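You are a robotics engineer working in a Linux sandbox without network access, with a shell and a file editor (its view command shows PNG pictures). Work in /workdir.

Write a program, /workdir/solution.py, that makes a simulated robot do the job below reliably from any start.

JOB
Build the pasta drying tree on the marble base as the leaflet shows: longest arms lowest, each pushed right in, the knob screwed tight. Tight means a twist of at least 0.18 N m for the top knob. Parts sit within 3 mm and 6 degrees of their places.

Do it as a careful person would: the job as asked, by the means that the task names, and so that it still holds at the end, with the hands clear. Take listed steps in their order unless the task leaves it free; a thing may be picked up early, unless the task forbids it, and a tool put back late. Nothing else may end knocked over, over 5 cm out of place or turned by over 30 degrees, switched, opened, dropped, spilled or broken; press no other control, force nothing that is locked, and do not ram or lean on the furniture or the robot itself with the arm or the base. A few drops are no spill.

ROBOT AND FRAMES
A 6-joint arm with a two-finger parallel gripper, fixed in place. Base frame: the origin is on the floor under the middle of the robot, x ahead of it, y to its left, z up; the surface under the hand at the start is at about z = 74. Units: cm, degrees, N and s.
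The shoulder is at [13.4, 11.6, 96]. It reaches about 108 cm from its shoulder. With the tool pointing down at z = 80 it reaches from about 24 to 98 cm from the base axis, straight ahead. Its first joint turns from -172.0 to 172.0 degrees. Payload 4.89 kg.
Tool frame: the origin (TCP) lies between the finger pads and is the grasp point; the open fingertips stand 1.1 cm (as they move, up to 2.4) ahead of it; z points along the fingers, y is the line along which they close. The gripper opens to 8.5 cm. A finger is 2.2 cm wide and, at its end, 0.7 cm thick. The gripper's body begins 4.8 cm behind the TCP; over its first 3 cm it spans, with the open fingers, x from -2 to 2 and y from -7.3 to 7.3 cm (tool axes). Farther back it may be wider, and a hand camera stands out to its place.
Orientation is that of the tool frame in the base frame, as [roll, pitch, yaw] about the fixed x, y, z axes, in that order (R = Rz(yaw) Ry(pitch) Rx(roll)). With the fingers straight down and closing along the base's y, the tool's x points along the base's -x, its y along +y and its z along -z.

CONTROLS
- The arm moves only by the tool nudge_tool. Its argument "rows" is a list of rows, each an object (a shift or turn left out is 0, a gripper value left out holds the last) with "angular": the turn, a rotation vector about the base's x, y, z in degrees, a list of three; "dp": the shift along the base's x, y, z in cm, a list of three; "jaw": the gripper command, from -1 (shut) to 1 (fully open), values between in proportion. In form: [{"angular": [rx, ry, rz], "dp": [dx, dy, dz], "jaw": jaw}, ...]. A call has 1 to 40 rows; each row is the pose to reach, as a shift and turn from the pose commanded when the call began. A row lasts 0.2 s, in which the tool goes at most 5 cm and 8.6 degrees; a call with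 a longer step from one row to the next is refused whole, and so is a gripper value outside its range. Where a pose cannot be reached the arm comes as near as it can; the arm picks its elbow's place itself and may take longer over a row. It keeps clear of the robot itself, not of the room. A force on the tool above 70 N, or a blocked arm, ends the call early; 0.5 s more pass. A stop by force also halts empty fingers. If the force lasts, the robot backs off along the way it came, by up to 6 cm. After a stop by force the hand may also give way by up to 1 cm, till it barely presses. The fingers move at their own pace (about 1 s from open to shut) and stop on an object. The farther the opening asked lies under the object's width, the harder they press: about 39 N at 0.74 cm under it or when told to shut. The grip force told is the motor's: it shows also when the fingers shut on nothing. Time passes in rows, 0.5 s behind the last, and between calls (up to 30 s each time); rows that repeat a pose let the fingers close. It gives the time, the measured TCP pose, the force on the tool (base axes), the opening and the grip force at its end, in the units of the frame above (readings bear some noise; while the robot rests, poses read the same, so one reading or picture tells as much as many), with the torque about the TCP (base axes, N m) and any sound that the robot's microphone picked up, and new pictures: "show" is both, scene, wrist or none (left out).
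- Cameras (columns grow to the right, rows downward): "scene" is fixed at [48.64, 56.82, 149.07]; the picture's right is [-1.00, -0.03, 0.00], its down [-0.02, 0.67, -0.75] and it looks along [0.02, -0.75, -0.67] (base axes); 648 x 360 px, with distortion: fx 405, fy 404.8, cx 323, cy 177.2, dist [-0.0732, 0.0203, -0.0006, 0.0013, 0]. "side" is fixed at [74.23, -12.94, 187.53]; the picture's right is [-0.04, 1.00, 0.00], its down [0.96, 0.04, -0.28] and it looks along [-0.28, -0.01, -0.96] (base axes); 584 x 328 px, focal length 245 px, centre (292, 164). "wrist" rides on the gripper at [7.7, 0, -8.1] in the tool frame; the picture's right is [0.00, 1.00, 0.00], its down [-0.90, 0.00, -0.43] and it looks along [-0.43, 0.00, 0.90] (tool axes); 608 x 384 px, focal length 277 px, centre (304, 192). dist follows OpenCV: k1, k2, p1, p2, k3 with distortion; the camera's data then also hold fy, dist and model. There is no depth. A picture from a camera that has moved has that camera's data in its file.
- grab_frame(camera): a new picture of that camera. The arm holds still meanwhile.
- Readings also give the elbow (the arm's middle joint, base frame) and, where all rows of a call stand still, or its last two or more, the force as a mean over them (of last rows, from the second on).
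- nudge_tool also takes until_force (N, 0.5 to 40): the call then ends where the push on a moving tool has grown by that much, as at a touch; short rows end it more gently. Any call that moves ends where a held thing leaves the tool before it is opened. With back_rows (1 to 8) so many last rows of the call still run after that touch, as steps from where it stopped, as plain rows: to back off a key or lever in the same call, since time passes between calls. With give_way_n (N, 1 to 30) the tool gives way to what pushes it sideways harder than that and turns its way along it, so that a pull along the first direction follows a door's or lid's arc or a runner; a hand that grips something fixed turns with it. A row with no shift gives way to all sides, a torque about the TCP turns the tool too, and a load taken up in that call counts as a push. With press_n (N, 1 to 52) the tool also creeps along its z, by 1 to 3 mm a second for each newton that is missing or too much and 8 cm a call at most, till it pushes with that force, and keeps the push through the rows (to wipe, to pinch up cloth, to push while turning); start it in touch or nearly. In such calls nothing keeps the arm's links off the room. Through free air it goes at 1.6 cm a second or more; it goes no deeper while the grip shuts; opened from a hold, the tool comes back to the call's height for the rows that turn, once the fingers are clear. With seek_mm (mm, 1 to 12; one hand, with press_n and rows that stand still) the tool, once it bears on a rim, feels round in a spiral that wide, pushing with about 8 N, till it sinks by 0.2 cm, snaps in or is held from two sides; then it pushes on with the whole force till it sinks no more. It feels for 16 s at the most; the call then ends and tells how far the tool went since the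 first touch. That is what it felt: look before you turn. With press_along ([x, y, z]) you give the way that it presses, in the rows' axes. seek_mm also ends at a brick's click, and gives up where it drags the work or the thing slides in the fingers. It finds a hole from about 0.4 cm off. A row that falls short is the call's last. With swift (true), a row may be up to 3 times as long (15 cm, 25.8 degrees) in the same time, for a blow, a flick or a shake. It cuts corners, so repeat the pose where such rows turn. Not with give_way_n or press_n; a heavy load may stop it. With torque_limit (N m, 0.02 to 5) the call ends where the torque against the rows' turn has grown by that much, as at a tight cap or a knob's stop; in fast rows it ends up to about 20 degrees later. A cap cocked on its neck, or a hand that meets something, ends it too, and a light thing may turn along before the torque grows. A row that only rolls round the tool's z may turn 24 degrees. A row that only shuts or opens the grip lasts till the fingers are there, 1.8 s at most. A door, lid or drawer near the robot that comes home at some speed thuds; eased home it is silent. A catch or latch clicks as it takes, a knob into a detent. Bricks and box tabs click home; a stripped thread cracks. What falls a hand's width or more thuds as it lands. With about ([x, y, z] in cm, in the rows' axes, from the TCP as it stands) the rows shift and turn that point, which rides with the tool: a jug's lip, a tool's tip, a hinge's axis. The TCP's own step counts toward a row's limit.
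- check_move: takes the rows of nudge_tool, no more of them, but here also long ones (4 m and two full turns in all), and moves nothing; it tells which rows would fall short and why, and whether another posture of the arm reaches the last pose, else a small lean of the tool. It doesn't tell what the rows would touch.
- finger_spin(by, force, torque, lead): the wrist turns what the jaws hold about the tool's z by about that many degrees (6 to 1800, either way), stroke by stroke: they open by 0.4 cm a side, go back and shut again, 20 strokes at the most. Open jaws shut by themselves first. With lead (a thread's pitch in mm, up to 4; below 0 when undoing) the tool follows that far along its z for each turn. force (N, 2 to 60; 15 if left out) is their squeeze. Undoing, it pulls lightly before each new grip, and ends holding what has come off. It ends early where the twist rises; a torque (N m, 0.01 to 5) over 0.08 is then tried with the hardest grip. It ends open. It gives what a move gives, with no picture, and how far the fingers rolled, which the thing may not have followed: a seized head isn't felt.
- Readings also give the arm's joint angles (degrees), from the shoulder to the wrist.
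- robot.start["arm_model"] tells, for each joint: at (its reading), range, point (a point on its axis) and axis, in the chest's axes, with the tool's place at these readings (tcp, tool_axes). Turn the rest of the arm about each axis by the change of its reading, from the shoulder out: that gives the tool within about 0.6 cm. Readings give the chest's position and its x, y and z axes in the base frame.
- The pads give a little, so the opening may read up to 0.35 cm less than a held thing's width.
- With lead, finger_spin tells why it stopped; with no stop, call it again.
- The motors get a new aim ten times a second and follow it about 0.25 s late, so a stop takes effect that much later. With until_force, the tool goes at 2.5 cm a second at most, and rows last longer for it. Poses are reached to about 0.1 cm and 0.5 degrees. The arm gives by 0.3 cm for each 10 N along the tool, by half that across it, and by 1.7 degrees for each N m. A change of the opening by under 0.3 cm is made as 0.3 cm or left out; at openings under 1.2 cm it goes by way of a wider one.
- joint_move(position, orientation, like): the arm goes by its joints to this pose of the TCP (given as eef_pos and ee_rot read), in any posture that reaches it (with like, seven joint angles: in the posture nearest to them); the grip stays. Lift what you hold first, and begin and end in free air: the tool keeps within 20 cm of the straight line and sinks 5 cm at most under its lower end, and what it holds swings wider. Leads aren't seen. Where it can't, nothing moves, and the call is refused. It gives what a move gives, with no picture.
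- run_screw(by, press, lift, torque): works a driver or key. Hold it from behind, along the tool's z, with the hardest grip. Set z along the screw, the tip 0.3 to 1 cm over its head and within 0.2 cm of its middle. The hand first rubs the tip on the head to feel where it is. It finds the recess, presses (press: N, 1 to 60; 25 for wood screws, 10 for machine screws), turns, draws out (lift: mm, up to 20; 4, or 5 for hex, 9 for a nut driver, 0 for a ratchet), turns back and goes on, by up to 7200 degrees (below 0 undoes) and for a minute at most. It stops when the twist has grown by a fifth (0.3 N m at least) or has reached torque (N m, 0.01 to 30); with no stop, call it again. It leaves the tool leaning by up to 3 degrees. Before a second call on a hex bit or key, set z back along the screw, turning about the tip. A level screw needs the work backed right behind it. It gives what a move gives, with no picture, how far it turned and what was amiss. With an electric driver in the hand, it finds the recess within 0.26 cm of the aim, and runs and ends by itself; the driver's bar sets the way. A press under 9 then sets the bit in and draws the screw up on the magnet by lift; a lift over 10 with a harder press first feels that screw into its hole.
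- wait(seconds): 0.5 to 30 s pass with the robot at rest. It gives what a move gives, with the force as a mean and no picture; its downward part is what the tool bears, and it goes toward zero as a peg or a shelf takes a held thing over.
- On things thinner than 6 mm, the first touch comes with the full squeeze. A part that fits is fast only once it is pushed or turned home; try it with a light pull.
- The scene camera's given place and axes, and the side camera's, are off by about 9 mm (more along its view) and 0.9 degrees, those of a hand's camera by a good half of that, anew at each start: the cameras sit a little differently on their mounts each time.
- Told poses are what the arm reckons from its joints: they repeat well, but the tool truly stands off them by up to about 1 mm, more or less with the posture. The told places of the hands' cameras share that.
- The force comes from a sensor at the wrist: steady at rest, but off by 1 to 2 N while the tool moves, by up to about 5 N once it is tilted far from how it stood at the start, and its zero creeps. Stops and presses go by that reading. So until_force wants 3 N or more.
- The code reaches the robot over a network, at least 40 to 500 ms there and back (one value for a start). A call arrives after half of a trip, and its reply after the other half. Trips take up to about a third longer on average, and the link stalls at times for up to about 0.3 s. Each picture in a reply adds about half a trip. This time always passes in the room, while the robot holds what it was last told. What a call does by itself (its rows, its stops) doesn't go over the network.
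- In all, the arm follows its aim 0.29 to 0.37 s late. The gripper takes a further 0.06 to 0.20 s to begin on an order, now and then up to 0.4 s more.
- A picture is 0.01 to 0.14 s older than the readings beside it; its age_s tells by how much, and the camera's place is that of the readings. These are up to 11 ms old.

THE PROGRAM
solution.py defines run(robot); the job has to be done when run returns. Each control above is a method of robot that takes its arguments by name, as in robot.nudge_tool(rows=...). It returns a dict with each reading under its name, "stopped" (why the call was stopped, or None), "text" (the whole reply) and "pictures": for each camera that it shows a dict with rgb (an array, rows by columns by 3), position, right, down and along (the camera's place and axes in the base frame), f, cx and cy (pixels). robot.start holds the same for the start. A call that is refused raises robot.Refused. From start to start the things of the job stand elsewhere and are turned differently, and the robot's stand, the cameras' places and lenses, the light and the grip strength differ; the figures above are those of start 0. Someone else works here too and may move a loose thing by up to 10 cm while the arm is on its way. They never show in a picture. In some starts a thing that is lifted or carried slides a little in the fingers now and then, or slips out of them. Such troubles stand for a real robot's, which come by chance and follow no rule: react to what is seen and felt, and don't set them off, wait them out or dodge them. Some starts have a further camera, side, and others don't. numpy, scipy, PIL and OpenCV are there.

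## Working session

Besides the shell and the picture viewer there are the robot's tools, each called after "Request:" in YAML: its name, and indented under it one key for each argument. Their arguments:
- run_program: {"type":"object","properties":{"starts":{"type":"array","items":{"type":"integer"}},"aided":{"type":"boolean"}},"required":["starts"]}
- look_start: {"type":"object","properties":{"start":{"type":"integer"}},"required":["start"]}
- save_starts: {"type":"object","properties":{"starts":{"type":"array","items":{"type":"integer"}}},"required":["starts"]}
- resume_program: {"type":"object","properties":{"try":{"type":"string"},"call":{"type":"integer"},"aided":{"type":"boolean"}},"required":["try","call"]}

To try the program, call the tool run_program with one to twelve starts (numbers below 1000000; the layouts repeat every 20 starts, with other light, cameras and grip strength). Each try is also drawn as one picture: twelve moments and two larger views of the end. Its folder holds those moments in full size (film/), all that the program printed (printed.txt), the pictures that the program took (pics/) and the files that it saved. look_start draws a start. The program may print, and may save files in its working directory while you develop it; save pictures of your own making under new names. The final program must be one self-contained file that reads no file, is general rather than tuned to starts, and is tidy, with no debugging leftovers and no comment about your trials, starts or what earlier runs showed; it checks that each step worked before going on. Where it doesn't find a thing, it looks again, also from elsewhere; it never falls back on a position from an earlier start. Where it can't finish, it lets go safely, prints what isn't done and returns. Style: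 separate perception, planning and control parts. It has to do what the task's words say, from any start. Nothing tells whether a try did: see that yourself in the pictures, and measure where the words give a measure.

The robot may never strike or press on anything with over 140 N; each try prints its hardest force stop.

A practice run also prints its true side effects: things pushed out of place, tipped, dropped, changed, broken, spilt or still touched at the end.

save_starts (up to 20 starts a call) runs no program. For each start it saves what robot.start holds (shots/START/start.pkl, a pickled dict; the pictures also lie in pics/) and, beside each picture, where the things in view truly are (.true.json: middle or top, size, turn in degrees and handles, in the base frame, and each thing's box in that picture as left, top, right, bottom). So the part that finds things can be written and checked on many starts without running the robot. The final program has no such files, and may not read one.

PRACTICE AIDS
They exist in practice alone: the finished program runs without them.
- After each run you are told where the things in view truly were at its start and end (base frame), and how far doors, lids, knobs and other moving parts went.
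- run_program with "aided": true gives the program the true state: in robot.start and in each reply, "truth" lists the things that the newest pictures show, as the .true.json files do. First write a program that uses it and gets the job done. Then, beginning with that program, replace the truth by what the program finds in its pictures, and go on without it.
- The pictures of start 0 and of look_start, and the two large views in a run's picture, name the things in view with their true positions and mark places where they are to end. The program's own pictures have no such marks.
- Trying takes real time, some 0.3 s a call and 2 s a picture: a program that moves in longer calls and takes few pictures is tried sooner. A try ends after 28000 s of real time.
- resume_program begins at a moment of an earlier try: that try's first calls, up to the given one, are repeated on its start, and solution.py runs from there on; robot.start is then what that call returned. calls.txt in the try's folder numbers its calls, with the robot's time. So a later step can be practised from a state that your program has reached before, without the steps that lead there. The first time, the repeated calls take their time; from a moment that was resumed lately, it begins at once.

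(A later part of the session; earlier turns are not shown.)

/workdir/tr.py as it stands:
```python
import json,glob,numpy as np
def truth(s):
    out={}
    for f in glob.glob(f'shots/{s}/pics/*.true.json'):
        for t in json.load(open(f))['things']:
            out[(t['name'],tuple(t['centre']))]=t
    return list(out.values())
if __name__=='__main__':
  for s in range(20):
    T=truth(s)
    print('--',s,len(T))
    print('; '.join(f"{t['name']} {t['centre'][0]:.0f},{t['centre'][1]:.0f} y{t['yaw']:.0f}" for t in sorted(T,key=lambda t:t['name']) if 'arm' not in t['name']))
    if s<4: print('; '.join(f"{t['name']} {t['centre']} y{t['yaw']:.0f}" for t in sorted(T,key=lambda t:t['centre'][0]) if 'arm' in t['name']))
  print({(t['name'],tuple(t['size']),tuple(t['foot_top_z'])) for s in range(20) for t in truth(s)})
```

```bash
cd /workdir; cat src/a4_control.py src/a5_job.py
```

```text
# ======================================================================================
# Control: moves, the gripper and pictures.
# ======================================================================================

class Arm:
    """Drives the robot, and keeps track of where its tool is and what it holds."""

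    def __init__(self, robot):
        self.robot = robot
        self.reply = robot.start
        self.pose, self.looks = self.measured(), 0  # as commanded, and the pictures since it was last in doubt
        self.jaw = WIDEST
        self.held = None  # the part in the hand, with its pose in the tool frame
        self.hand_camera = HandCamera()

    def measured(self):
        return pose(self.reply["eef_pos"], Rotation.from_euler("xyz", self.reply["ee_rot"], degrees=True).as_matrix())

    @property
    def opening(self):
        return self.reply["grip_width"]

    @property
    def load(self):
        """The pose of the held part."""
        return self.pose @ self.held.pose

    def tool_for(self, frame):
        """The tool's pose that brings the held part to this pose."""
        return frame @ inverse(self.held.pose)

    def balls(self):
        return carrying(self.held) if self.held else np.r_[hand_balls(self.opening), hand_balls(self.jaw)]

    def call(self, control, **arguments):
        try:
            self.reply = control(**arguments)
        except self.robot.Refused as refusal:
            raise Trouble(f"the robot refused a call: {refusal}") from refusal

    def resume(self):
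        """Takes the pose over from the readings, after a call that chose its own end."""
        self.pose, self.looks = self.measured(), 0

    def send(self, poses, **options):
        """Runs one row for each pose. Returns whether a touch ended the move."""
        while poses:
            rows = []
            for each in poses[:40]:
                swing = turn_vector(each[:3, :3] @ self.pose[:3, :3].T)
                if np.linalg.norm(swing) > 165:
                    break
                rows.append({"dp": (each - self.pose)[:3, 3].tolist(), "angular": swing.tolist(),
                             "jaw": float(np.clip(2 * self.jaw / WIDEST - 1, -1, 1))})
            self.call(self.robot.nudge_tool, rows=rows, **options)
            self.pose, poses = poses[len(rows) - 1], poses[len(rows):]
            miss, stopped = offset(self.pose, self.measured()), self.reply["stopped"]
            if stopped or np.linalg.norm(miss[:3]) > 1.0 or np.linalg.norm(miss[3:]) > 3.0:
                self.resume()
                self.check_grip()
                if not options:
                    raise Trouble(stopped or "the arm fell short of its aim")
                return True
        return False

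    def move(self, *goals, step=3.0, **options):
        """Goes straight from goal to goal, by at most step for each row."""
        poses, last = [], self.pose
        for goal in goals:
            change = offset(last, goal)
            count = int(max(np.linalg.norm(change[:3]) / step, np.linalg.norm(change[3:]) / 6.0)) + 1
            poses += [nudged(last, change * (i + 1) / count) for i in range(count)]
            last = goal
        return self.send(poses, **options)

    def go(self, goal, solids):
        """Takes the tool to a pose by a way that is clear of the solids, with a short halt at each corner."""
        corners, poses = route(self.pose, goal, self.balls(), solids), [self.pose]
        for start, end in zip(corners, corners[1:]):
            if np.abs(end - start).max() < 0.01:
                continue
            way = forward(sweep(start, end, 0.4))[0]
            for here, onward in zip(way, way[1:]):
                change = offset(poses[-1], onward)
                if np.linalg.norm(change[:3]) > 4.8 or np.linalg.norm(change[3:]) > 8.3:
                    poses.append(here)
            poses += [way[-1]] * 2
        self.send(poses[1:])

    def seek(self, force):
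        """Feels round for a hole straight below, and pushes what is held into it."""
        self.send([self.pose] * 2, press_n=force, press_along=[0, 0, -1], seek_mm=2)
        self.resume()

    def spin(self, degrees, torque):
        """Screws what lies between the fingers further down, and lets go of it. Returns the robot's account."""
        self.call(self.robot.finger_spin, by=degrees, force=20, torque=torque, lead=THREAD_PITCH)
        self.jaw, self.held = self.opening, None
        self.resume()
        return self.reply["text"]

    def grip(self, part):
        """Shuts the fingers on a part, whose pose is given in the room."""
        self.jaw = 0.0
        self.send([self.pose])
        self.held = Part(part.kind, inverse(self.pose) @ part.pose)
        self.check_grip()

    def check_grip(self):
        kind, told = self.held and self.held.kind, "left the tool" in (self.reply["stopped"] or "")
        if kind and (told or not 1.3 * kind.radius < self.opening < 2 * kind.radius + 0.3):
            self.held = None
            raise Slipped(f"the {kind.name} is not in the hand")

    def release(self, kind):
        """Opens the fingers and draws them back from a part of this kind."""
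        self.jaw, self.held = jaw_gap(kind), None
        self.send([self.pose])
        self.move(backed(self.pose, 2), backed(self.pose, HOVER), step=1.5)

    def look(self):
        """A picture from the hand camera, once the arm has settled."""
        self.call(self.robot.nudge_tool, rows=[{}], show="wrist")
        view = View(self.reply["pictures"]["wrist"], self.hand_camera, self.opening)
        self.looks += 1
        self.pose = nudged(self.pose, offset(self.pose, view.tool) / min(self.looks, 5))
        self.check_grip()
        return view


# ======================================================================================
# The job
# ======================================================================================

class Scout:
    """Looks round with the hand camera and finds out where everything is."""

    def __init__(self, arm, scene_camera):
        self.arm = arm
        self.site = None
        self.rounds = 0
        self.first_views = []  # kept for calibrating the camera, as long as nothing has been moved
        eye, sight = np.array(scene_camera["position"]), np.array(scene_camera["along"])
        middle = eye + sight * (TABLE - eye[2]) / sight[2]
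        self.area = upright(middle, azimuth(middle - SHOULDER))  # the fixed camera is aimed at the table

    def airspace(self, height):
        """The room below this height over the table, where anything may stand."""
        ahead = self.area[:3, 0]
        return Solid(upright(SHOULDER * (1, 1, 0) + 140 * ahead, azimuth(ahead)), (100, 200, height))

    def overview(self):
        """Pictures of the whole table from above, each time from other places."""
        arm, views = self.arm, []
        self.rounds += 1
        arm.jaw = WIDEST
        known, high = self.site.solids() if self.site else [], [self.airspace(103)]
        tilts, yaws = np.arange(-20, 56, 5), np.arange(0, 360, 10)
        side = np.sign(place(inverse(self.area), arm.pose[:3, 3])[1])
        for i, along in enumerate((48, 36, 22, 8, -8, -22, -36, -48)):
            spot = place(self.area, (14 if (i + self.rounds) % 2 else -8, side * along, 0))
            poses = viewpoints(spot, 50, yaws, tilts)
            twist = joints_for(poses)[:, 5] + 100 * side * np.sign(along)
            goal = cheapest(poses, np.abs(np.tile(tilts, len(yaws)) - 17) + 0.15 * np.abs(twist), arm.balls(),
                            known + high)
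            if goal is not None:
                arm.go(goal, known + high if views or not known else known)
                views.append(arm.look())
        return views

    def close_ups(self, shoulder):
        """Pictures of the top of the rod from all round."""
        arm, views = self.arm, []
        for yaw in azimuth(SHOULDER - shoulder) + np.arange(135, -141, -55):
            goal = cheapest(viewpoints(shoulder, 10, [yaw], [-20], 110), [0], arm.balls(), [self.airspace(103)], -1.5)
            if goal is not None:
                arm.go(goal, [self.airspace(101)])
                views.append(arm.look())
        arm.move(shifted(arm.pose, 4 * UP))
        return views

    def calibrate(self, views):
        """Learns the camera's place and colour cast, until the site is known."""
        if not self.site:
            self.first_views += views
            greys = [warmth(view.smooth[60:230:4, 200:400:4]) for view in self.first_views[:8]]
            self.arm.hand_camera.cast = float(np.median(greys))
            self.arm.hand_camera.error = calibrate(self.first_views)

    def find_rod(self, top, views):
        """The rod's frame, or None. Adds the pictures that it takes to the views."""
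        site = self.site
        if site:
            found = fit_marble(site.marble.pose, views, site.tree()[1:])
            if found.outer > 0.4 and np.linalg.norm(offset(site.marble.pose, found.pose)[:2]) < 0.25:
                return site.rod
        marble = find_marble(top)
        if marble is None:
            return None
        close = self.close_ups(fit_marble(marble, views).pose[:3, 3] + ROD_SHOULDER * UP)
        views += close
        self.calibrate(close)
        middle = fit_marble(marble, views).pose[:2, 3]
        guess = upright((*middle, TABLE + MARBLE.length / 2 + ROD_SHOULDER), azimuth(site.rod[:3, 0]) if site else 0)
        return fit_rod(guess, close, 0.5, range(-45, 45, 5))

    def explore(self):
        """Finds the table, the leaflet, the rod and the loose parts."""
        if not self.site:
            self.arm.move(shifted(self.arm.pose, max(TABLE + 40 - self.arm.pose[2, 3], 0) * UP))
        views = self.overview()
        self.calibrate(views)
        top = TopView(list(views), self.area, (50, 85))
        leaflet, rod = find_leaflet(top), self.find_rod(top, views)
        if rod is None or leaflet is None and not self.site:
            raise Trouble("the marble base with its rod, or the leaflet, was not found")
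        if not self.site:
            self.site = Site(find_table(top), leaflet, rod)
            self.area = shifted(self.site.table.frame, self.site.table.half[2] * UP)
        self.site.rod, self.site.leaflet = rod, self.site.leaflet if leaflet is None else leaflet
        if not self.take_stock(views):
            self.take_stock(views + self.overview())

    def take_stock(self, views):
        """Finds the loose parts and the racks. Returns whether all parts are there."""
        site, kinds = self.site, self.site.to_do()
        top = TopView(views, self.area, np.add(site.table.half[:2], 4), site.screens())
        allowed = top.within(Solid(self.area, site.table.half), -1.0)
        site.loose = find_parts(top, kinds, allowed)
        site.racks = find_racks(top, site.loose, allowed)
        return len(site.loose) == len(kinds)


class Builder:
    """Builds the tree step by step."""

    PATIENCE = 8  # setbacks in a row, without a part built in between
    TIGHT = 0.26  # N m

    def __init__(self, robot):
        self.arm = Arm(robot)
        self.scout = Scout(self.arm, robot.start["pictures"]["scene"])
        self.origin = None  # where the held part was taken from

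    @property
    def site(self):
        return self.scout.site

    def go(self, goal):
        self.arm.go(goal, self.site.solids())

    # ---- Taking and leaving parts ----

    def close_on(self, part, tool):
        """Comes in from the pose where the part was looked at, and grips it."""
        arm = self.arm
        arm.move(backed(tool, HOVER / 2))
        if arm.move(tool, step=0.5, until_force=7):
            if offset(tool, arm.pose)[2] < -0.3:
                arm.move(backed(tool, HOVER))
                raise Trouble(f"the fingers met something on their way to the {part.kind.name}")
            arm.move(backed(arm.pose, 0.1))
        arm.grip(part)

    def take(self, plan, replan):
        """Looks at the part from close by, grips it and lifts it. Returns the plan that it came to."""
        arm, part = self.arm, plan.part
        for _ in range(5):
            arm.jaw = jaw_gap(part.kind)
            self.go(backed(plan.pick @ plan.grip, HOVER))
            found = fit_resting(part, [arm.look()], self.site.screens(), (10, 6, 4, 2, 2))
            if found.outer < 0.6:
                raise Trouble(f"the {part.kind.name} is not where it was")
            change = offset(part.pose, found.pose)
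            plan.pick, part.pose = found.pose @ inverse(part.pose) @ plan.pick, found.pose
            if np.linalg.norm(change[:3]) > 0.8 or np.linalg.norm(change[3:]) > 4:
                plan = replan(part)
                if plan is None:
                    break
                continue
            self.close_on(Part(part.kind, plan.pick), plan.pick @ plan.grip)
            self.origin = plan.pick
            try:
                arm.move(shifted(arm.pose, 2 * UP), shifted(arm.pose, LIFT * UP), step=1.5)
            except Slipped:
                continue
            self.site.loose.remove(part)
            return plan
        raise Trouble(f"the {part.kind.name} could not be picked up")

    def measure_held(self, views):
        held = self.arm.held
        found = fit_held(held.kind, held.pose, views)
        if found.outer > 0.4:
            held.pose = found.pose

    def put_down(self, spot):
        """Lowers the held part onto a spot until it rests there."""
        arm, kind = self.arm, self.arm.held.kind
        self.go(shifted(arm.tool_for(spot), LIFT * UP))
        self.measure_held([arm.look()])
        arm.move(shifted(arm.tool_for(spot), 1.5 * UP))
        arm.move(shifted(arm.tool_for(spot), -0.1 * UP), step=0.12, until_force=4)
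        arm.release(kind)
        self.site.loose.append(Part(kind, spot))

    def bring_within_reach(self):
        """Moves the parts that could not be taken straight to their seats when their turn comes."""
        site, arm = self.site, self.arm
        for part, later in rehearse(site, arm.pose):
            plan = plan_staging(site, part, later, arm.pose)
            if plan:
                self.put_down(self.take(plan, lambda seen: plan_staging(site, seen, later, arm.pose)).put)

    # ---- Sleeves, hubs and the knob. A seat is a pose in the rod's frame. ----

    def over_stud(self, seat):
        """Measures the rod and the held part against each other, and sets the part just over the stud."""
        site, arm, kind = self.site, self.arm, self.arm.held.kind
        views = []
        for lookout in rod_lookouts(site.rod, arm.tool_for(site.rod @ seat)):
            self.go(lookout)
            views.append(arm.look())
        self.measure_held(views)
        rod = fit_rod(site.rod, views, 0.5, held=arm.held.solid(0.1))
        if rod is None:
            raise Trouble("the rod is not where it was")
        site.rod = rod
        above = arm.tool_for(entry(kind, rod, rod @ seat, STAND_OFF))
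        arm.move(shifted(arm.pose, (above - arm.pose)[2, 3] * UP), above, above)
        arm.move(shifted(above, (0.5 - STAND_OFF) * UP))

    def onto_rod(self, seat):
        """Lowers the held sleeve or hub past the rod's shoulder."""
        arm = self.arm
        for _ in range(3):
            self.over_stud(seat)
            start = arm.pose
            through = shifted(start, -(STUD.length + 1.5) * UP)
            if arm.move(through, step=0.12, until_force=4):
                arm.seek(8)
            if arm.pose[2, 3] < through[2, 3] + 0.4:
                return
            arm.move(shifted(arm.pose, (start[2, 3] + STAND_OFF - arm.pose[2, 3]) * UP), step=0.5)
        raise Trouble(f"the {arm.held.kind.name} does not go onto the rod")

    def thread(self, seat):
        """Slides the held sleeve or hub down the rod."""
        site, arm, kind = self.site, self.arm, self.arm.held.kind
        self.onto_rod(seat)
        top, sink = arm.pose, (arm.load - site.rod @ seat)[2, 3]
        try:
            arm.move(shifted(top, min(0.6 - sink, 0) * UP), step=0.5, until_force=9)
            arm.move(shifted(top, -(sink + 0.4) * UP), step=0.1, until_force=4)
        except Slipped:
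            pass  # it slides down the rod by itself
        arm.release(kind)
        found = fit(kind, site.rod @ seat, [arm.look()], (0.05, 0.05, 0.1, 0.1, 0.1, 3), screens=site.tree()[1:])
        change = offset(site.rod @ seat, found.pose)
        if found.outer < 0.4 or abs(change[2]) > 0.3:
            raise Trouble(f"the {kind.name} does not sit where it belongs")
        site.built.append(Part(kind, seat @ upright(0, change[5])))

    def screw_on(self, seat):
        """Sets the knob on the stud and screws it tight."""
        site, arm = self.site, self.arm
        self.over_stud(seat)
        arm.move(shifted(arm.pose, -1.3 * UP), step=0.08, until_force=4)
        arm.look()
        for _ in range(3):
            arm.spin(1800, self.TIGHT)
            arm.look()
        arm.release(KNOB)
        arm.look()
        site.built.append(Part(KNOB, seat))

    # ---- Arms ----

    def measure_socket(self, seat):
        """Measures the held arm, then the hub from in front of the socket. Returns the seat's pose in the room."""
        site, arm, kind = self.site, self.arm, self.arm.held.kind
        hub, views = site.hub_for(kind), []
        self.go(tip_lookout(site, site.rod @ seat, arm.held))
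        views.append(arm.look())
        self.measure_held(views)
        self.go(arm.tool_for(entry(kind, site.rod, site.rod @ seat, STAND_OFF)))
        views.append(arm.look())
        screens = site.tree(hub)[1:] + [Part(kind, view.tool @ arm.held.pose).solid(0.1) for view in views]
        found = fit(hub.kind, site.rod @ hub.pose, views, (0.1, 0.1, 0.08, 0.2, 0.2, 2), screens=screens)
        if found.outer < 0.5:
            raise Trouble(f"the {hub.kind.name} is not where it was")
        return found.pose @ inverse(hub.pose) @ seat

    def push(self, aim):
        """Pushes the held arm along its axis toward this pose, until it meets something. Returns what it lacks."""
        arm = self.arm
        arm.move(arm.tool_for(backed(aim, -0.5)), step=0.1, until_force=3)
        return -offset(aim, arm.load)[2]

    def push_in(self, seat):
        """Sets the held arm into its socket."""
        site, arm, kind = self.site, self.arm, self.arm.held.kind
        for up, aside in (0, 0), (0, 0), (0.17, 0), (-0.17, 0), (0, 0.17), (0, -0.17), (0.35, 0), (-0.35, 0):
            aim = self.measure_socket(seat)
            aim = shifted(aim, up * UP + aside * np.cross(UP, aim[:3, 2]))
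            arm.move(arm.tool_for(entry(kind, site.rod, aim, 0.5)))
            lack = self.push(aim)
            if lack < SOCKET_DEPTH - 0.8:
                site.built.append(Part(kind, seat))
                grip = inverse(arm.held.pose)
                arm.release(kind)
                return self.push_home(site.built[-1], grip)
            arm.held.pose = backed(arm.held.pose, np.clip(SOCKET_DEPTH - lack, -0.7, 0.7))
            arm.move(arm.tool_for(entry(kind, site.rod, aim, STAND_OFF)), step=0.5)
        raise Trouble(f"the {kind.name} does not go into its socket")

    def push_home(self, part, grip):
        """Checks from above that an arm is right in; if not, takes it anew with this grip and pushes on."""
        site, arm = self.site, self.arm
        for _ in range(4):
            seat, found = fit_in_socket(site, part, [arm.look()])
            if found.outer < 0.4:
                site.built.remove(part)
                raise Trouble(f"the {part.kind.name} is not in its socket")
            lack = -offset(seat, found.pose)[2]
            if lack < 0.15:
                return
            self.close_on(Part(part.kind, found.pose), found.pose @ grip)
            arm.move(arm.tool_for(backed(seat, lack)), step=0.2)
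            self.push(seat)
            arm.release(part.kind)
        raise Trouble(f"the {part.kind.name} does not go right in")

    # ---- The whole ----

    def step(self, kind):
        """Fetches a part of this kind and builds it in."""
        site, arm = self.site, self.arm
        parts = next_choice(site, kind)
        plan = parts and plan_part(site, parts, arm.pose)
        if not plan:
            raise Trouble(f"no {kind.name} was found within reach")
        plan = self.take(plan, lambda seen: plan_part(site, [seen], arm.pose))
        build_in = self.push_in if kind.family == "arm" else self.screw_on if kind is KNOB else self.thread
        build_in(inverse(site.rod) @ plan.put)

    def to_do(self):
        return self.site.to_do() if self.site else LEAFLET_STEPS

    def build(self):
        """Returns whether the tree is complete."""
        setbacks = []
        while setbacks.count(len(self.to_do())) < self.PATIENCE:
            try:
                if self.arm.held:
                    self.put_down(self.origin)
                self.scout.explore()
                self.bring_within_reach()
                while self.to_do():
                    self.step(self.to_do()[0])
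                return True
            except Trouble as trouble:
                print(f"Setback: {trouble}. Looking again.")
                setbacks.append(len(self.to_do()))
        return False


def run(robot):
    Builder(robot).build()
```

```bash
cd /workdir; cat dev/rec.py lg.py env.py vw.py t_plan.py; ls runs | tail -15; ls runs/019_start101; free -g; df -h /workdir | tail -1
```

```text
# ---------------- development harness ----------------
import pickle, time, sys, traceback
np.set_printoptions(precision=3, suppress=True, linewidth=170)
_REC = None
def _plain(x):
    if isinstance(x, Kind): return x.name
    if isinstance(x, Part): return ('Part', x.kind.name, x.pose.copy())
    if isinstance(x, Solid): return ('Solid', x.frame, tuple(x.half))
    if isinstance(x, Fit): return ('Fit', x.pose, x.support)
    if isinstance(x, Plan): return ('Plan', _plain(x.part), x.pick, x.grip, x.put, x.cost)
    if isinstance(x, View): return ('View', x.call)
    if isinstance(x, Site): return dict(table=_plain(x.table), leaflet=x.leaflet, rod=x.rod, loose=_plain(x.loose), racks=_plain(x.racks), built=_plain(x.built))
    if isinstance(x, (list, tuple)): return [_plain(y) for y in x]
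    if isinstance(x, dict): return {k: _plain(y) for k, y in x.items()}
    return x if isinstance(x, (np.ndarray, float, int, str, bool, np.generic, type(None))) else None
class Rec:
    def __init__(s, robot):
        s.r = robot; s.start = robot.start; s.Refused = robot.Refused; s.log = [('start', {}, robot.start)]; s.notes = []; s.depth = 0
    def __getattr__(s, name):
        f = getattr(s.r, name)
        def call(**kw):
            try: r = f(**kw)
            except Exception as e:
                s.log.append((name, kw, {'refused': str(e)})); raise
            s.log.append((name, kw, r)); return r
        return call
    def save(s): pickle.dump(s.log, open('log.pkl', 'wb')); pickle.dump(s.notes, open('notes.pkl', 'wb'))
def _trace(name):
    f = globals()[name]
    def g(*a, **k):
        args = _plain(a), _plain(k); _REC.depth += 1
        try: r = f(*a, **k)
        finally: _REC.depth -= 1
        if not _REC.depth: _REC.notes.append((len(_REC.log) - 1, name, args, _plain(r)))
        return r
    globals()[name] = g
def _method(cls, name):
    f = getattr(cls, name)
    def g(self, *a, **k):
        sc = getattr(self, 'scout', self); arm = self.arm
        _REC.notes.append((len(_REC.log) - 1, '>' + name, _plain(a), dict(site=_plain(sc.site), held=_plain(arm.held), pose=arm.pose, jaw=arm.jaw, area=sc.area, cam=(arm.hand_camera.error, arm.hand_camera.cast), origin=getattr(self, 'origin', None))))
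        try: return f(self, *a, **k)
        except Trouble as e:
            if not hasattr(e, 'noted'): e.noted = 1; _REC.notes.append((len(_REC.log) - 1, '!' + name, str(e), None))
            raise
    setattr(cls, name, g)
_K = {k.name: k for k in LEAFLET_STEPS}
def _site(d):
    s=Site(Solid(*d['table'][1:]),d['leaflet'],d['rod']);s.loose=[Part(_K[p[1]],p[2]) for p in d['loose']];s.built=[Part(_K[p[1]],p[2]) for p in d['built']];s.racks=[Solid(*r[1:]) for r in d['racks']];return s
def _restore(robot, blob):
    import base64
    d = pickle.loads(base64.b64decode(blob)); robot.start = dict(robot.start, pictures={'scene': dict(position=[0, 0, 150], along=[.6, 0, -.8])})
    b = Builder(robot); b.scout.site = _site(d['site']); b.scout.area = d['area']; b.arm.pose = d['pose']; b.arm.jaw = d['jaw']; b.origin = d.get('origin')
    b.arm.held = d['held'] and Part(_K[d['held'][1]], d['held'][2]); b.arm.hand_camera.error, b.arm.hand_camera.cast = d['cam']
    return b
_init = View.__init__
def _view(s, *a): _init(s, *a); s.call = len(_REC.log) - 1
View.__init__ = _view
for _n in ('fit', 'fit_held', 'fit_rod', 'fit_resting', 'find_parts', 'plan_part', 'plan_staging', 'calibrate', 'find_marble', 'find_leaflet', 'fit_in_socket'): _trace(_n)
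for _n in ('explore', 'take_stock', 'take', 'put_down', 'thread', 'push_in', 'screw_on', 'step', 'inspect', 'finish', 'push_home', 'bring_within_reach'):
    for _c in (Builder, Scout):
        if hasattr(_c, _n): _method(_c, _n)
_run = run
def run(robot):
    global _REC
    _REC = robot = Rec(robot)
    try: (globals().get('experiment') or _run)(robot)
    except Exception: print(traceback.format_exc()[-500:])
    finally: robot.save()
from env import *
def notes(r): return pickle.load(open(f'/workdir/runs/{r}/notes.pkl','rb'))
def f3(v,n=2): return ' '.join(f'{x:.{n}f}' for x in np.ravel(v))
def show(r,a=0,b=9999,calls=True):
    L=getlog(r);N=notes(r)
    for i in range(a,min(b+1,len(L))):
        n,k,x=L[i]
        if calls and i:
            o=' '.join(f'{q}={k[q]}' for q in k if q not in('rows','show','press_along'))
            w=k.get('rows',[{}]);d=w[-1].get('dp',(0,0,0))
            if 'refused' in x: print(i,'REFUSED',x['refused'])
            else: print(i,f"{x['time_s']:.0f}s",'look' if k.get('show') else f"{len(w)}r[{f3(d,1)}] {o}",'@',f3(x['eef_pos']),'F',f3(x['force'],1),f"w{x['grip_width']:.2f}",(x['stopped'] or '')[:70])
        for c,name,args,res in N:
            if c!=i: continue
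            if name[0]=='!': print('   ',name,args)
            elif name[0]=='>':
                if name in('>step','>explore','>inspect'): print('   ',name,args[0] if args else '')
            elif name in('fit','fit_held'): print('   ',name,args[0][0],f3(offset(args[0][1],res[1])),'|',f3(res[2]))
            elif name=='fit_in_socket': print('   ',name,f3(offset(res[0],res[1][1])),'|',f3(res[1][2]))
            elif name=='fit_resting': print('   ',name,f3(offset(args[0][0][2],res[1])),'|',f3(res[2]))
            elif name=='fit_rod': print('   ',name,None if res is None else f3(offset(args[0][0],res)))
            elif name=='find_parts': print('   ',name,len(res),'of',len(args[0][1]))
            elif name.startswith('plan') and i>31: print('   ',name,res and f"tilt {np.degrees(np.arccos(-(res[2]@res[3])[2,2].clip(-1,1))):.0f} roll {np.degrees(np.arcsin((res[4]@res[3])[2,1])):.0f} cost {res[5]:.1f}")
def cam(r):
    c=[x[3]['cam'] for x in notes(r) if x[1][0]=='>'][-1];return HandCamera(*c)
def view(r,i,L=None):
    x=(L or getlog(r))[i][2];return View(x['pictures']['wrist'],cam(r),x['grip_width'])
K={k.name:k for k in LEAFLET_STEPS}
def mksite(d):
    s=Site(Solid(*d['table'][1:]),d['leaflet'],d['rod']);s.loose=[Part(K[p[1]],p[2]) for p in d['loose']];s.built=[Part(K[p[1]],p[2]) for p in d['built']];s.racks=[Solid(*r[1:]) for r in d['racks']];return s
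def blob(r,call,name='>step'):
    import base64
    x=[x for x in notes(r) if x[1]==name and x[0]==call][0];return f"_BLOB={base64.b64encode(pickle.dumps(x[3])).decode()!r}\n_ARGS={base64.b64encode(pickle.dumps(x[2])).decode()!r}\n"
if __name__=='__main__': show(sys.argv[1],*map(int,sys.argv[2:]))
import glob,pickle,time,sys,os
for f in sorted(glob.glob('/workdir/src/a*.py')): exec(compile(open(f).read(),f,'exec'))
from vw import grid,crop
from tr import truth
np.set_printoptions(precision=3,suppress=True,linewidth=170)
def getlog(r): return pickle.load(open(f'/workdir/runs/{r}/log.pkl','rb'))
def views(r,mount=None):
    mount=mount or HandCamera()
    return [View(x['pictures']['wrist'],mount,x['grip_width']) for n,k,x in getlog(r)[1:] if 'wrist' in (x.get('pictures') or {})]
ST=[0,1,2,4,5,7,10,11,13,15,16,18]
def cviews(s):
    r=f'014_start{s}';m=HandCamera();V=views(r,m);f=f'/workdir/runs/{r}/mount.npy'
    if not os.path.exists(f): np.save(f,calibrate(V[:16]))
    m.error=np.load(f);m.cast=float(np.median([warmth(v.smooth[60:230:4,200:400:4]) for v in V[:8]]));return V
class Zoom:
    def __init__(s,v,c,w,h,k,gain=1):
        s.x,s.y,s.k=int(c[0]-w/2),int(c[1]-h/2),k
        im=cv2.getRectSubPix(v.rgb,(w,h),(s.x+(w-1)/2,s.y+(h-1)/2))
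        if gain!=1: im=np.uint8(255*(im/255)**(1/gain))
        s.im=cv2.resize(im,None,fx=k,fy=k,interpolation=cv2.INTER_CUBIC)
    def xy(s,p): return np.int32(((np.array(p)-(s.x,s.y)+.5)*s.k-.5)*16)
    def dots(s,P,col=(0,255,0),r=1):
        for p in np.reshape(P,(-1,2)): cv2.circle(s.im,tuple(map(int,s.xy(p))),int(r*16),col,-1,cv2.LINE_AA,4)
    def line(s,P,col=(0,255,0),closed=False): cv2.polylines(s.im,[s.xy(P)],closed,col,1,cv2.LINE_AA,4)
    def text(s,t): cv2.putText(s.im,str(t),(3,16),0,.5,(255,0,255),1,cv2.LINE_AA)

def draw(z,v,kind,frame,held=False):
    if held: frame=v.tool@frame
    S=contour(kind,place(inverse(frame),v.camera[:3,3]));P=place(frame,S[:,:3]);h=behind_fingers(v,P)
    for k,c in enumerate(((0,255,0),(0,255,255),(255,0,0))): z.dots(v.project(P[(S[:,9]==k)&~h]),c)
def oldviews(r,s=0):
    from vw import load
    m=cviews(s)[0].hand_camera
    return [View(p,m,p['grip_width']) for p in load(r)]
import pickle,cv2,numpy as np,sys
def grid(ims,n,out='v/a.png'):
    h=max(i.shape[0] for i in ims);w=max(i.shape[1] for i in ims)
    ims=[np.pad(i,((0,h-i.shape[0]),(0,w-i.shape[1]),(0,0))) for i in ims]
    ims+=[ims[0]*0]*(-len(ims)%n)
    cv2.imwrite(out,np.vstack([np.hstack(ims[i:i+n]) for i in range(0,len(ims),n)])[...,::-1])
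def crop(im,x,y,w,h,k): return cv2.resize(im[max(0,y):y+h,max(0,x):x+w],None,fx=k,fy=k,interpolation=cv2.INTER_CUBIC)
def load(r): return pickle.load(open(f'runs/{r}/shots.pkl','rb'))
from env import *
S=pickle.load(open('v/scene.pkl','rb'));R=pickle.load(open('v/rods.pkl','rb'))
PP=pickle.load(open('v/parts.pkl','rb'));K={k.name:k for k in LEAFLET_STEPS}
tl=lambda T:f"{np.degrees(np.arccos(-T[2,2]-0) if T[2,2]>-1 else 0):.0f}"
for s in [int(a) for a in sys.argv[1:]] or ST:
    m,l,t=S[s];site=Site(Solid(*t),l,R[s]);site.loose=[Part(K[n],p) for n,p in PP[s][0]];site.racks=[Solid(*r) for r in PP[s][1]]
    tool=pose([51,-13,114],leaning(180,0));o=[];t0=time.time();rows=0
    def rt(a,b,balls,w):
        try: route(a,b,balls,site.solids())
        except Trouble as e: o.append('[route '+w+']');pickle.dump((a,b,balls,[(x.frame,x.half) for x in site.solids()]),open(f'v/route{s}.pkl','wb'))
    for part,later in rehearse(site,tool):
        p=plan_staging(site,part,later,tool)
        if p is None: o.append('[stage '+part.kind.name+']');continue
        pk=pick_path(p.pick@p.grip);pt=pick_path(p.put@p.grip);rt(tool,pk[0],hand_balls(jaw_gap(part.kind)),'to');site.loose.remove(part)
        rt(pk[-1],pt[-1],carrying(Part(part.kind,inverse(p.grip))),'with');tool=pt[0];part.pose=p.put;site.loose.append(part);o.append(f"S({part.kind.name} {tl(pk[3])}:{p.cost:.0f})")
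    for kind in LEAFLET_STEPS:
        parts=next_choice(site,kind)
        p=parts and plan_part(site,parts,tool)
        if not p: o.append('['+kind.name+(' noplan]' if parts else ' missing]'));site.built.append(Part(kind,site.seats(kind)[0]));continue
        pk=pick_path(p.pick@p.grip);pt=put_path(kind,site.rod,p.put,p.grip)
        rt(tool,pk[0],hand_balls(jaw_gap(kind)),'to');site.loose.remove(p.part)
        rt(pk[-1],pt[0],carrying(Part(kind,inverse(p.grip))),'with');tool=pt[-1]
        site.built.append(Part(kind,inverse(site.rod)@p.put))
        o.append(tl(pk[3])+(f"r{np.degrees(np.arcsin(pt[4][2,1])):.0f}" if abs(pt[4][2,1])>.1 else '')+f":{p.cost:.0f}")
    print(s,' '.join(o),round(time.time()-t0),flush=True)
017_start27
017_start4
018_start7
019_start100
019_start101
019_start102
019_start103
019_start104
019_start105
019_start106
019_start107
019_start108
019_start109
019_start110
019_start111
calls.txt
film
film.png
log.pkl
notes.pkl
pics
printed.txt
solution.py
               total        used        free      shared  buff/cache   available
Mem:               3           0           3           0           0           3
Swap:              0           0           0
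/dev/vda        252G  3.5G   78G   5% /
```

```bash
cd /workdir; for s in 102 110 111; do ls runs/019_start$s; cat runs/019_start$s/printed.txt | tail -5; done; python lg.py 019_start101 > v/l101.txt; wc -l v/l101.txt; sed -n 30,200p v/l101.txt | cut -c1-150
```

```text
pics
printed.txt
solution.py
calls.txt
film
film.png
pics
printed.txt
solution.py
calls.txt
film
film.png
pics
printed.txt
solution.py
639 v/l101.txt
28 62s 8r[-4.7 -0.3 -0.0]  @ 63.06 -36.97 104.57 F 0.4 -0.5 -1.1 w8.53 
29 63s look @ 63.06 -36.97 104.56 F 0.0 -0.9 -0.9 w8.53 
30 65s 8r[-3.0 3.7 0.0]  @ 60.05 -33.25 104.62 F 1.7 -0.8 2.2 w8.53 
31 67s look @ 60.04 -33.24 104.63 F 1.9 -1.2 2.3 w8.53 
32 69s 2r[0.0 0.0 4.0]  @ 60.05 -33.23 108.57 F 0.0 -0.5 0.2 w8.53 
    fit marble base -0.10 0.82 -0.06 -0.01 0.01 0.00 | nan 0.95 nan
    fit_rod -0.00 0.06 0.00 0.00 0.00 14.00
    find_parts 19 of 19
    plan_part tilt 60 roll 0 cost 1.3
    plan_part tilt 53 roll 0 cost 4.1
    plan_part tilt 45 roll 0 cost 4.2
    plan_part tilt 45 roll 0 cost 5.9
    plan_part tilt 33 roll -15 cost 6.4
    plan_part tilt 33 roll 15 cost 6.8
    plan_part tilt 53 roll 0 cost 7.7
    plan_part tilt 30 roll 0 cost 7.8
    plan_part tilt 45 roll 0 cost 1.5
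    plan_part tilt 33 roll 0 cost 3.1
    plan_part tilt 11 roll 0 cost 5.2
    plan_part tilt 45 roll 15 cost 5.4
    plan_part tilt 53 roll 0 cost 5.7
    plan_part tilt 30 roll 0 cost 4.4
    plan_part tilt 45 roll 0 cost 0.5
    plan_part tilt 33 roll 0 cost 1.6
    plan_part tilt 22 roll 0 cost 2.4
    plan_part tilt 33 roll -15 cost 2.5
    plan_part tilt 0 roll 0 cost 0.8
    >step long sleeve
    plan_part tilt 60 roll 0 cost 1.3
33 103s 19r[-33.7 -44.4 -25.0]  @ 26.36 -77.57 83.66 F -1.7 0.8 -4.3 w5.04 
34 105s look @ 26.37 -77.57 83.66 F -1.8 0.9 -4.3 w5.04 
    fit_resting -0.06 0.10 -0.05 -0.02 -0.04 0.01 | nan 0.97 1.00
35 107s 2r[1.9 -2.2 -1.8]  @ 28.29 -79.85 81.85 F -2.5 0.5 -5.9 w5.04 
36 110s 7r[1.9 -2.3 -1.7] until_force=7 @ 30.24 -82.14 80.10 F -2.1 1.4 -5.3 w5.04 
37 112s 1r[0.0 0.0 0.0]  @ 30.23 -82.14 80.09 F -1.7 1.4 -4.8 w2.38 
38 114s 5r[0.0 0.0 6.0]  @ 30.24 -82.16 86.06 F -1.9 1.5 -6.2 w2.38 
39 119s 16r[28.1 54.8 13.6]  @ 58.37 -27.35 99.68 F -2.8 1.3 -2.7 w2.38 
40 120s look @ 58.36 -27.38 99.67 F -2.8 1.5 -2.8 w2.38 
41 122s 3r[-0.8 -7.9 0.0]  @ 57.52 -35.40 99.72 F -2.6 1.0 -3.5 w2.38 
42 124s look @ 57.51 -35.39 99.73 F -2.4 1.3 -3.5 w2.38 
    fit_held long sleeve 0.05 -0.01 -0.08 0.16 0.17 0.00 | nan 0.79 1.00
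    fit_rod 0.02 -0.05 0.00 0.00 0.00 0.00
43 127s 8r[6.4 3.3 10.1]  @ 63.93 -31.95 109.78 F -3.0 1.6 -3.2 w2.38 
44 129s 1r[0.0 0.0 -1.0]  @ 63.93 -31.94 108.79 F -2.6 1.3 -3.5 w2.38 
45 135s 24r[0.0 0.0 -2.9] until_force=4 @ 63.93 -32.01 105.89 F -2.9 1.1 -3.2 w2.38 
46 144s 40r[-0.0 -0.0 -19.7] until_force=9 @ 63.90 -32.01 86.17 F -3.1 1.2 -2.6 w2.38 
47 147s 6r[0.0 0.0 -3.0] until_force=9 @ 63.91 -31.97 83.24 F -3.4 1.0 -2.5 w2.38 
48 150s 11r[0.0 0.0 -1.0] until_force=4 @ 63.87 -31.99 82.52 F -2.7 0.8 -1.5 w2.38 stopped in row 11: the force on the tool changed by as much as was 
49 152s 1r[0.0 0.0 0.0]  @ 63.87 -31.99 82.52 F -2.7 1.0 -1.9 w4.97 
50 154s 6r[-6.0 0.6 3.5]  @ 57.89 -31.38 85.97 F -1.9 2.0 -3.0 w4.97 
51 156s look @ 57.89 -31.37 85.98 F -1.9 2.1 -3.1 w4.97 
    fit long sleeve -0.03 0.04 -0.06 -0.03 -0.00 -0.00 | nan 0.97 0.85
    >step pale hub
    plan_part tilt 53 roll 0 cost 4.3
52 161s 17r[28.5 -5.1 -5.4]  @ 86.34 -36.37 80.58 F -2.1 -0.3 2.3 w7.56 
53 163s look @ 86.34 -36.37 80.59 F -2.3 -0.4 2.4 w7.56 
    fit_resting -0.05 0.00 -0.03 -0.00 0.01 0.06 | nan 1.00 1.00
54 165s 2r[1.8 2.0 -2.1]  @ 88.18 -34.44 78.51 F -2.2 0.1 2.5 w7.56 
55 167s 8r[1.9 2.1 -2.1] until_force=7 @ 90.04 -32.35 76.36 F -1.9 -0.7 2.7 w7.56 
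56 170s 1r[0.0 0.0 0.0]  @ 90.04 -32.35 76.36 F -1.9 -0.7 2.9 w5.54 
57 172s 5r[0.0 0.0 6.0]  @ 90.05 -32.33 82.33 F -2.7 -0.1 0.9 w5.54 
58 176s 11r[-31.5 -4.1 17.3]  @ 58.58 -36.49 99.72 F -0.9 0.0 3.3 w5.54 
59 177s look @ 58.58 -36.49 99.69 F -0.8 -0.1 3.3 w5.54 
60 179s 3r[7.2 -3.5 0.0]  @ 65.68 -39.97 99.69 F -2.0 -0.1 3.3 w5.54 
61 180s look @ 65.67 -39.98 99.71 F -1.9 0.0 3.1 w5.54 
    fit_held pale hub 0.05 0.03 -0.13 -0.06 0.15 -0.47 | nan 0.97 1.00
    fit_rod -0.02 0.01 0.00 0.00 0.00 0.00
62 183s 7r[-1.0 7.1 6.4]  @ 64.74 -32.84 106.14 F -1.9 -0.5 3.0 w5.54 
63 185s 1r[0.0 -0.0 -1.0]  @ 64.74 -32.85 105.18 F -2.0 -0.7 3.1 w5.54 
64 190s 24r[-0.0 0.0 -2.9] until_force=4 @ 64.75 -32.87 102.25 F -1.6 -0.6 3.4 w5.54 
65 197s 26r[0.0 0.0 -12.7] until_force=9 @ 64.74 -32.83 89.60 F -1.9 -0.4 3.8 w5.54 
66 200s 10r[0.0 0.0 -1.0] until_force=4 @ 64.75 -32.87 88.80 F -1.2 -0.4 4.4 w5.54 stopped in row 10: the force on the tool changed by as much as was 
67 202s 1r[0.0 0.0 0.0]  @ 64.75 -32.87 88.80 F -1.1 -0.5 4.1 w7.60 
68 204s 6r[-2.4 -5.1 4.2]  @ 62.24 -37.93 92.98 F -1.6 -0.4 3.5 w7.60 
69 206s look @ 62.26 -37.92 92.98 F -1.7 -0.4 3.6 w7.60 
    fit pale hub 0.00 -0.00 -0.08 0.00 0.00 0.00 | nan 0.87 nan
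    >step long arm
    plan_part tilt 45 roll 0 cost 3.8
70 214s 27r[3.8 21.9 -9.7]  @ 66.08 -15.97 83.25 F -1.1 -0.4 0.3 w2.27 
71 219s 17r[12.5 17.9 -0.7]  @ 78.62 1.84 82.54 F -1.8 1.1 -4.8 w2.27 
72 220s look @ 78.62 1.85 82.55 F -1.7 1.2 -4.9 w2.27 
    fit_resting 0.01 -0.06 -0.09 -0.09 0.00 -0.00 | 0.99 1.00 nan
73 222s 2r[1.8 -1.5 -2.5]  @ 80.42 0.36 80.13 F -2.3 1.2 -4.2 w2.27 
74 224s 8r[1.9 -1.6 -2.5] until_force=7 @ 82.28 -1.24 77.66 F -1.5 0.9 -3.1 w2.27 
75 226s 1r[0.0 0.0 0.0]  @ 82.28 -1.24 77.65 F -1.6 1.3 -2.9 w1.01 
76 229s 5r[0.0 -0.0 6.0]  @ 82.30 -1.22 83.64 F -1.2 1.0 -5.3 w1.01 
77 231s 7r[-16.5 -17.0 5.5]  @ 65.76 -18.20 89.22 F 0.8 -0.3 -4.7 w1.01 
78 233s look @ 65.77 -18.19 89.21 F 0.5 -0.1 -4.3 w1.01 
    fit_held long arm -0.03 0.02 -0.00 0.13 -0.22 0.00 | 0.99 1.00 nan
79 234s 2r[-3.9 -1.0 0.0]  @ 61.91 -19.20 89.18 F 0.2 0.7 -4.9 w1.01 
80 236s look @ 61.94 -19.20 89.19 F 0.2 0.7 -4.9 w1.01 
    fit pale hub 0.00 0.04 -0.09 0.05 -0.03 -0.71 | nan 0.89 1.00
81 237s 1r[0.4 -0.9 -0.1]  @ 62.25 -20.11 89.15 F -0.6 1.0 -5.0 w1.01 
82 244s 31r[0.7 -2.9 -0.0] until_force=3 @ 62.87 -22.51 89.08 F 0.0 1.4 -4.8 w1.01 stopped in row 29: the force on the tool changed by as much as was 
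83 246s 1r[0.0 0.0 0.0]  @ 62.87 -22.51 89.08 F 0.1 0.9 -4.7 w2.27 
84 248s 6r[-1.1 4.8 4.9]  @ 61.65 -17.69 94.07 F -0.4 0.1 -4.7 w2.27 
85 250s look @ 61.68 -17.71 94.06 F -0.1 -0.1 -4.5 w2.27 
    fit_in_socket -0.31 -0.12 0.01 -0.64 3.02 0.02 | 0.73 1.00 nan
    >step long arm
    plan_part tilt 45 roll 0 cost 5.0
86 253s 9r[8.4 9.9 -11.5]  @ 70.15 -7.77 82.58 F -1.2 1.6 -3.9 w2.27 
87 254s look @ 70.15 -7.77 82.58 F -1.3 1.6 -4.0 w2.27 
    fit_resting 0.00 -0.03 -0.07 -0.06 0.00 -0.00 | 0.99 1.00 nan
88 256s 2r[1.8 -1.5 -2.5]  @ 71.97 -9.28 80.09 F -1.2 1.3 -4.1 w2.27 
89 259s 8r[1.9 -1.6 -2.5] until_force=7 @ 73.79 -10.94 77.63 F -2.0 1.2 -3.9 w2.27 
90 261s 1r[0.0 0.0 0.0]  @ 73.79 -10.94 77.62 F -1.5 1.5 -3.8 w1.01 
91 263s 5r[0.0 0.0 6.0]  @ 73.82 -10.96 83.60 F -1.2 1.2 -4.2 w1.01 
92 270s 27r[-14.0 -15.8 13.1]  @ 59.81 -26.71 96.73 F -1.0 1.2 -0.6 w1.01 
93 276s 24r[-8.6 -4.8 -7.6]  @ 51.23 -31.48 89.23 F -2.6 0.8 -0.5 w1.01 
94 278s look @ 51.23 -31.48 89.23 F -2.9 0.6 -0.4 w1.01 
    fit_held long arm 0.01 0.02 0.00 0.22 0.09 0.00 | 0.98 1.00 nan
95 280s 2r[1.0 -3.8 -0.0]  @ 52.13 -35.36 89.16 F -2.4 1.5 -1.2 w1.01 
96 281s look @ 52.13 -35.35 89.17 F -2.0 1.4 -1.3 w1.01 
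    fit pale hub -0.02 0.01 -0.05 -0.07 0.04 -1.13 | nan 0.91 0.96
97 282s 1r[0.9 0.5 -0.0]  @ 53.08 -34.76 89.07 F -2.7 0.4 -0.4 w1.01 
98 289s 30r[2.9 0.7 -0.0] until_force=3 @ 55.51 -34.26 89.14 F -3.0 0.4 -0.8 w1.01 stopped in row 28: the force on the tool changed by as much as was 
99 290s 1r[0.0 0.0 0.0]  @ 55.51 -34.26 89.14 F -2.8 0.4 -0.4 w2.27 
100 293s 6r[-4.8 -1.1 5.0]  @ 50.72 -35.35 94.07 F -1.3 0.8 -1.6 w2.27 
101 295s look @ 50.74 -35.34 94.06 F -1.4 0.8 -1.6 w2.27 
    fit_in_socket -0.31 -0.19 0.00 -1.33 3.00 0.03 | 0.78 1.00 nan
    >step long arm
    plan_part tilt 33 roll 15 cost 6.6
102 298s 9r[-18.9 -25.2 -10.3]  @ 31.79 -60.57 83.74 F -1.1 1.7 -2.1 w2.27 
103 299s look @ 31.81 -60.56 83.76 F -1.1 1.8 -2.0 w2.27 
    fit_resting -0.03 -0.06 -0.03 -0.07 -0.00 -0.00 | 1.00 1.00 nan
104 301s 2r[1.8 -0.5 -3.0]  @ 33.63 -61.05 80.79 F -1.7 0.6 -1.3 w2.27 
105 303s 7r[1.8 -0.6 -2.9] until_force=7 @ 35.46 -61.60 77.89 F -2.2 0.8 -2.0 w2.27 
106 305s 1r[0.0 0.0 0.0]  @ 35.45 -61.59 77.89 F -2.4 1.1 -1.8 w1.01 
107 307s 5r[-0.0 0.0 6.0]  @ 35.47 -61.55 83.88 F -0.6 1.2 -3.3 w1.01 
108 312s 20r[34.8 17.3 5.5]  @ 70.25 -44.31 89.34 F -0.4 -1.0 4.3 w1.01 
109 314s look @ 70.25 -44.31 89.34 F -0.6 -1.0 4.4 w1.01 
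    fit_held long arm 0.01 0.01 -0.00 0.14 -0.21 -0.00 | 1.00 1.00 nan
110 316s 2r[-2.4 -0.6 -0.0]  @ 67.80 -44.98 89.25 F -0.7 -0.6 3.7 w1.01 
111 317s look @ 67.80 -44.97 89.23 F -0.7 -0.7 3.8 w1.01 
    fit pale hub 0.02 0.07 -0.08 0.04 -0.04 -0.39 | nan 0.86 0.96
112 318s 1r[-0.3 1.0 -0.1]  @ 67.44 -43.85 89.16 F -1.3 -0.9 3.6 w1.01 
113 325s 30r[-0.7 2.9 0.0] until_force=3 @ 66.88 -41.49 89.22 F -0.7 -2.3 3.5 w1.01 stopped in row 28: the force on the tool changed by as much as was
114 326s 1r[0.0 0.0 0.0]  @ 66.87 -41.49 89.22 F -0.6 -1.3 3.6 w2.27 
115 329s 6r[-0.6 -4.1 5.7]  @ 66.33 -45.55 94.86 F -1.5 -0.2 3.7 w2.27 
116 331s look @ 66.34 -45.55 94.87 F -1.5 -0.5 3.7 w2.27 
    fit_in_socket -0.30 -0.11 -0.02 -0.98 2.81 0.01 | 0.97 1.00 nan
    >step long arm
    plan_part tilt 33 roll -15 cost 6.5
117 334s 9r[-23.8 -11.5 -11.1]  @ 42.45 -57.11 83.72 F 2.3 -2.6 3.0 w2.27 
118 335s look @ 42.47 -57.11 83.73 F 2.4 -2.5 2.6 w2.27 
    fit_resting -0.02 -0.03 0.05 -0.08 0.01 -0.00 | 0.99 1.00 nan
119 337s 2r[-1.8 0.6 -3.0]  @ 40.71 -56.50 80.75 F 1.3 -1.9 2.6 w2.27 
120 339s 7r[-1.8 0.6 -2.9] until_force=7 @ 38.87 -55.99 77.86 F 3.0 -2.0 3.0 w2.27 
121 341s 1r[0.0 0.0 0.0]  @ 38.88 -55.99 77.86 F 2.8 -1.7 2.7 w1.01 
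122 343s 5r[0.0 0.0 6.0]  @ 38.89 -55.98 83.81 F 0.9 -1.7 1.4 w1.01 
123 348s 19r[39.4 25.0 5.5]  @ 78.25 -31.01 89.31 F 1.8 -1.7 -0.4 w1.01 
124 350s look @ 78.25 -31.02 89.31 F 1.8 -1.4 -0.2 w1.01 
    fit_held long arm -0.00 0.01 -0.00 0.05 -0.23 -0.00 | 1.00 1.00 nan
125 352s 2r[-0.6 2.4 0.0]  @ 77.63 -28.55 89.33 F 1.7 -1.7 0.2 w1.01 
126 353s look @ 77.63 -28.57 89.32 F 1.7 -1.6 0.0 w1.01 
    fit pale hub 0.01 0.08 -0.10 0.01 0.07 0.17 | nan 0.87 0.92
127 354s 1r[-1.0 -0.1 -0.1]  @ 76.71 -28.68 89.18 F 2.5 -1.6 -0.8 w1.01 
128 361s 30r[-2.9 -0.7 0.0] until_force=3 @ 74.27 -29.28 89.23 F 3.0 -0.5 -0.8 w1.01 stopped in row 29: the force on the tool changed by as much as wa
129 363s 1r[0.0 0.0 0.0]  @ 74.27 -29.28 89.23 F 2.7 -0.7 -0.6 w2.27 
130 365s 6r[3.4 2.4 5.6]  @ 77.65 -26.84 94.86 F 2.0 -1.0 -0.6 w2.27 
131 366s look @ 77.64 -26.86 94.85 F 2.1 -1.6 -0.6 w2.27 
    fit_in_socket -0.30 0.10 -0.02 0.84 2.87 -0.00 | 0.97 1.00 nan
    >step short sleeve
    plan_part tilt 53 roll 0 cost 7.7
132 374s 29r[-24.3 -23.5 -14.0]  @ 53.32 -50.35 80.87 F -1.2 -0.7 2.7 w5.00 
133 376s look @ 53.32 -50.35 80.87 F -1.3 -0.6 2.9 w5.00 
    fit_resting -0.03 0.04 -0.01 -0.00 0.01 0.01 | nan 0.88 1.00
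134 377s 2r[1.8 2.2 -2.1]  @ 55.06 -48.18 78.68 F -1.9 -0.9 2.3 w4.97 
135 380s 8r[1.8 2.1 -2.1] until_force=7 @ 56.87 -46.06 76.55 F -1.7 -0.5 2.8 w5.00 
136 382s 1r[0.0 0.0 0.0]  @ 56.85 -46.07 76.58 F -2.4 -0.7 4.9 w2.88 
137 384s 5r[0.0 0.0 6.0]  @ 56.85 -46.05 82.58 F -1.5 0.3 2.0 w2.88 
```

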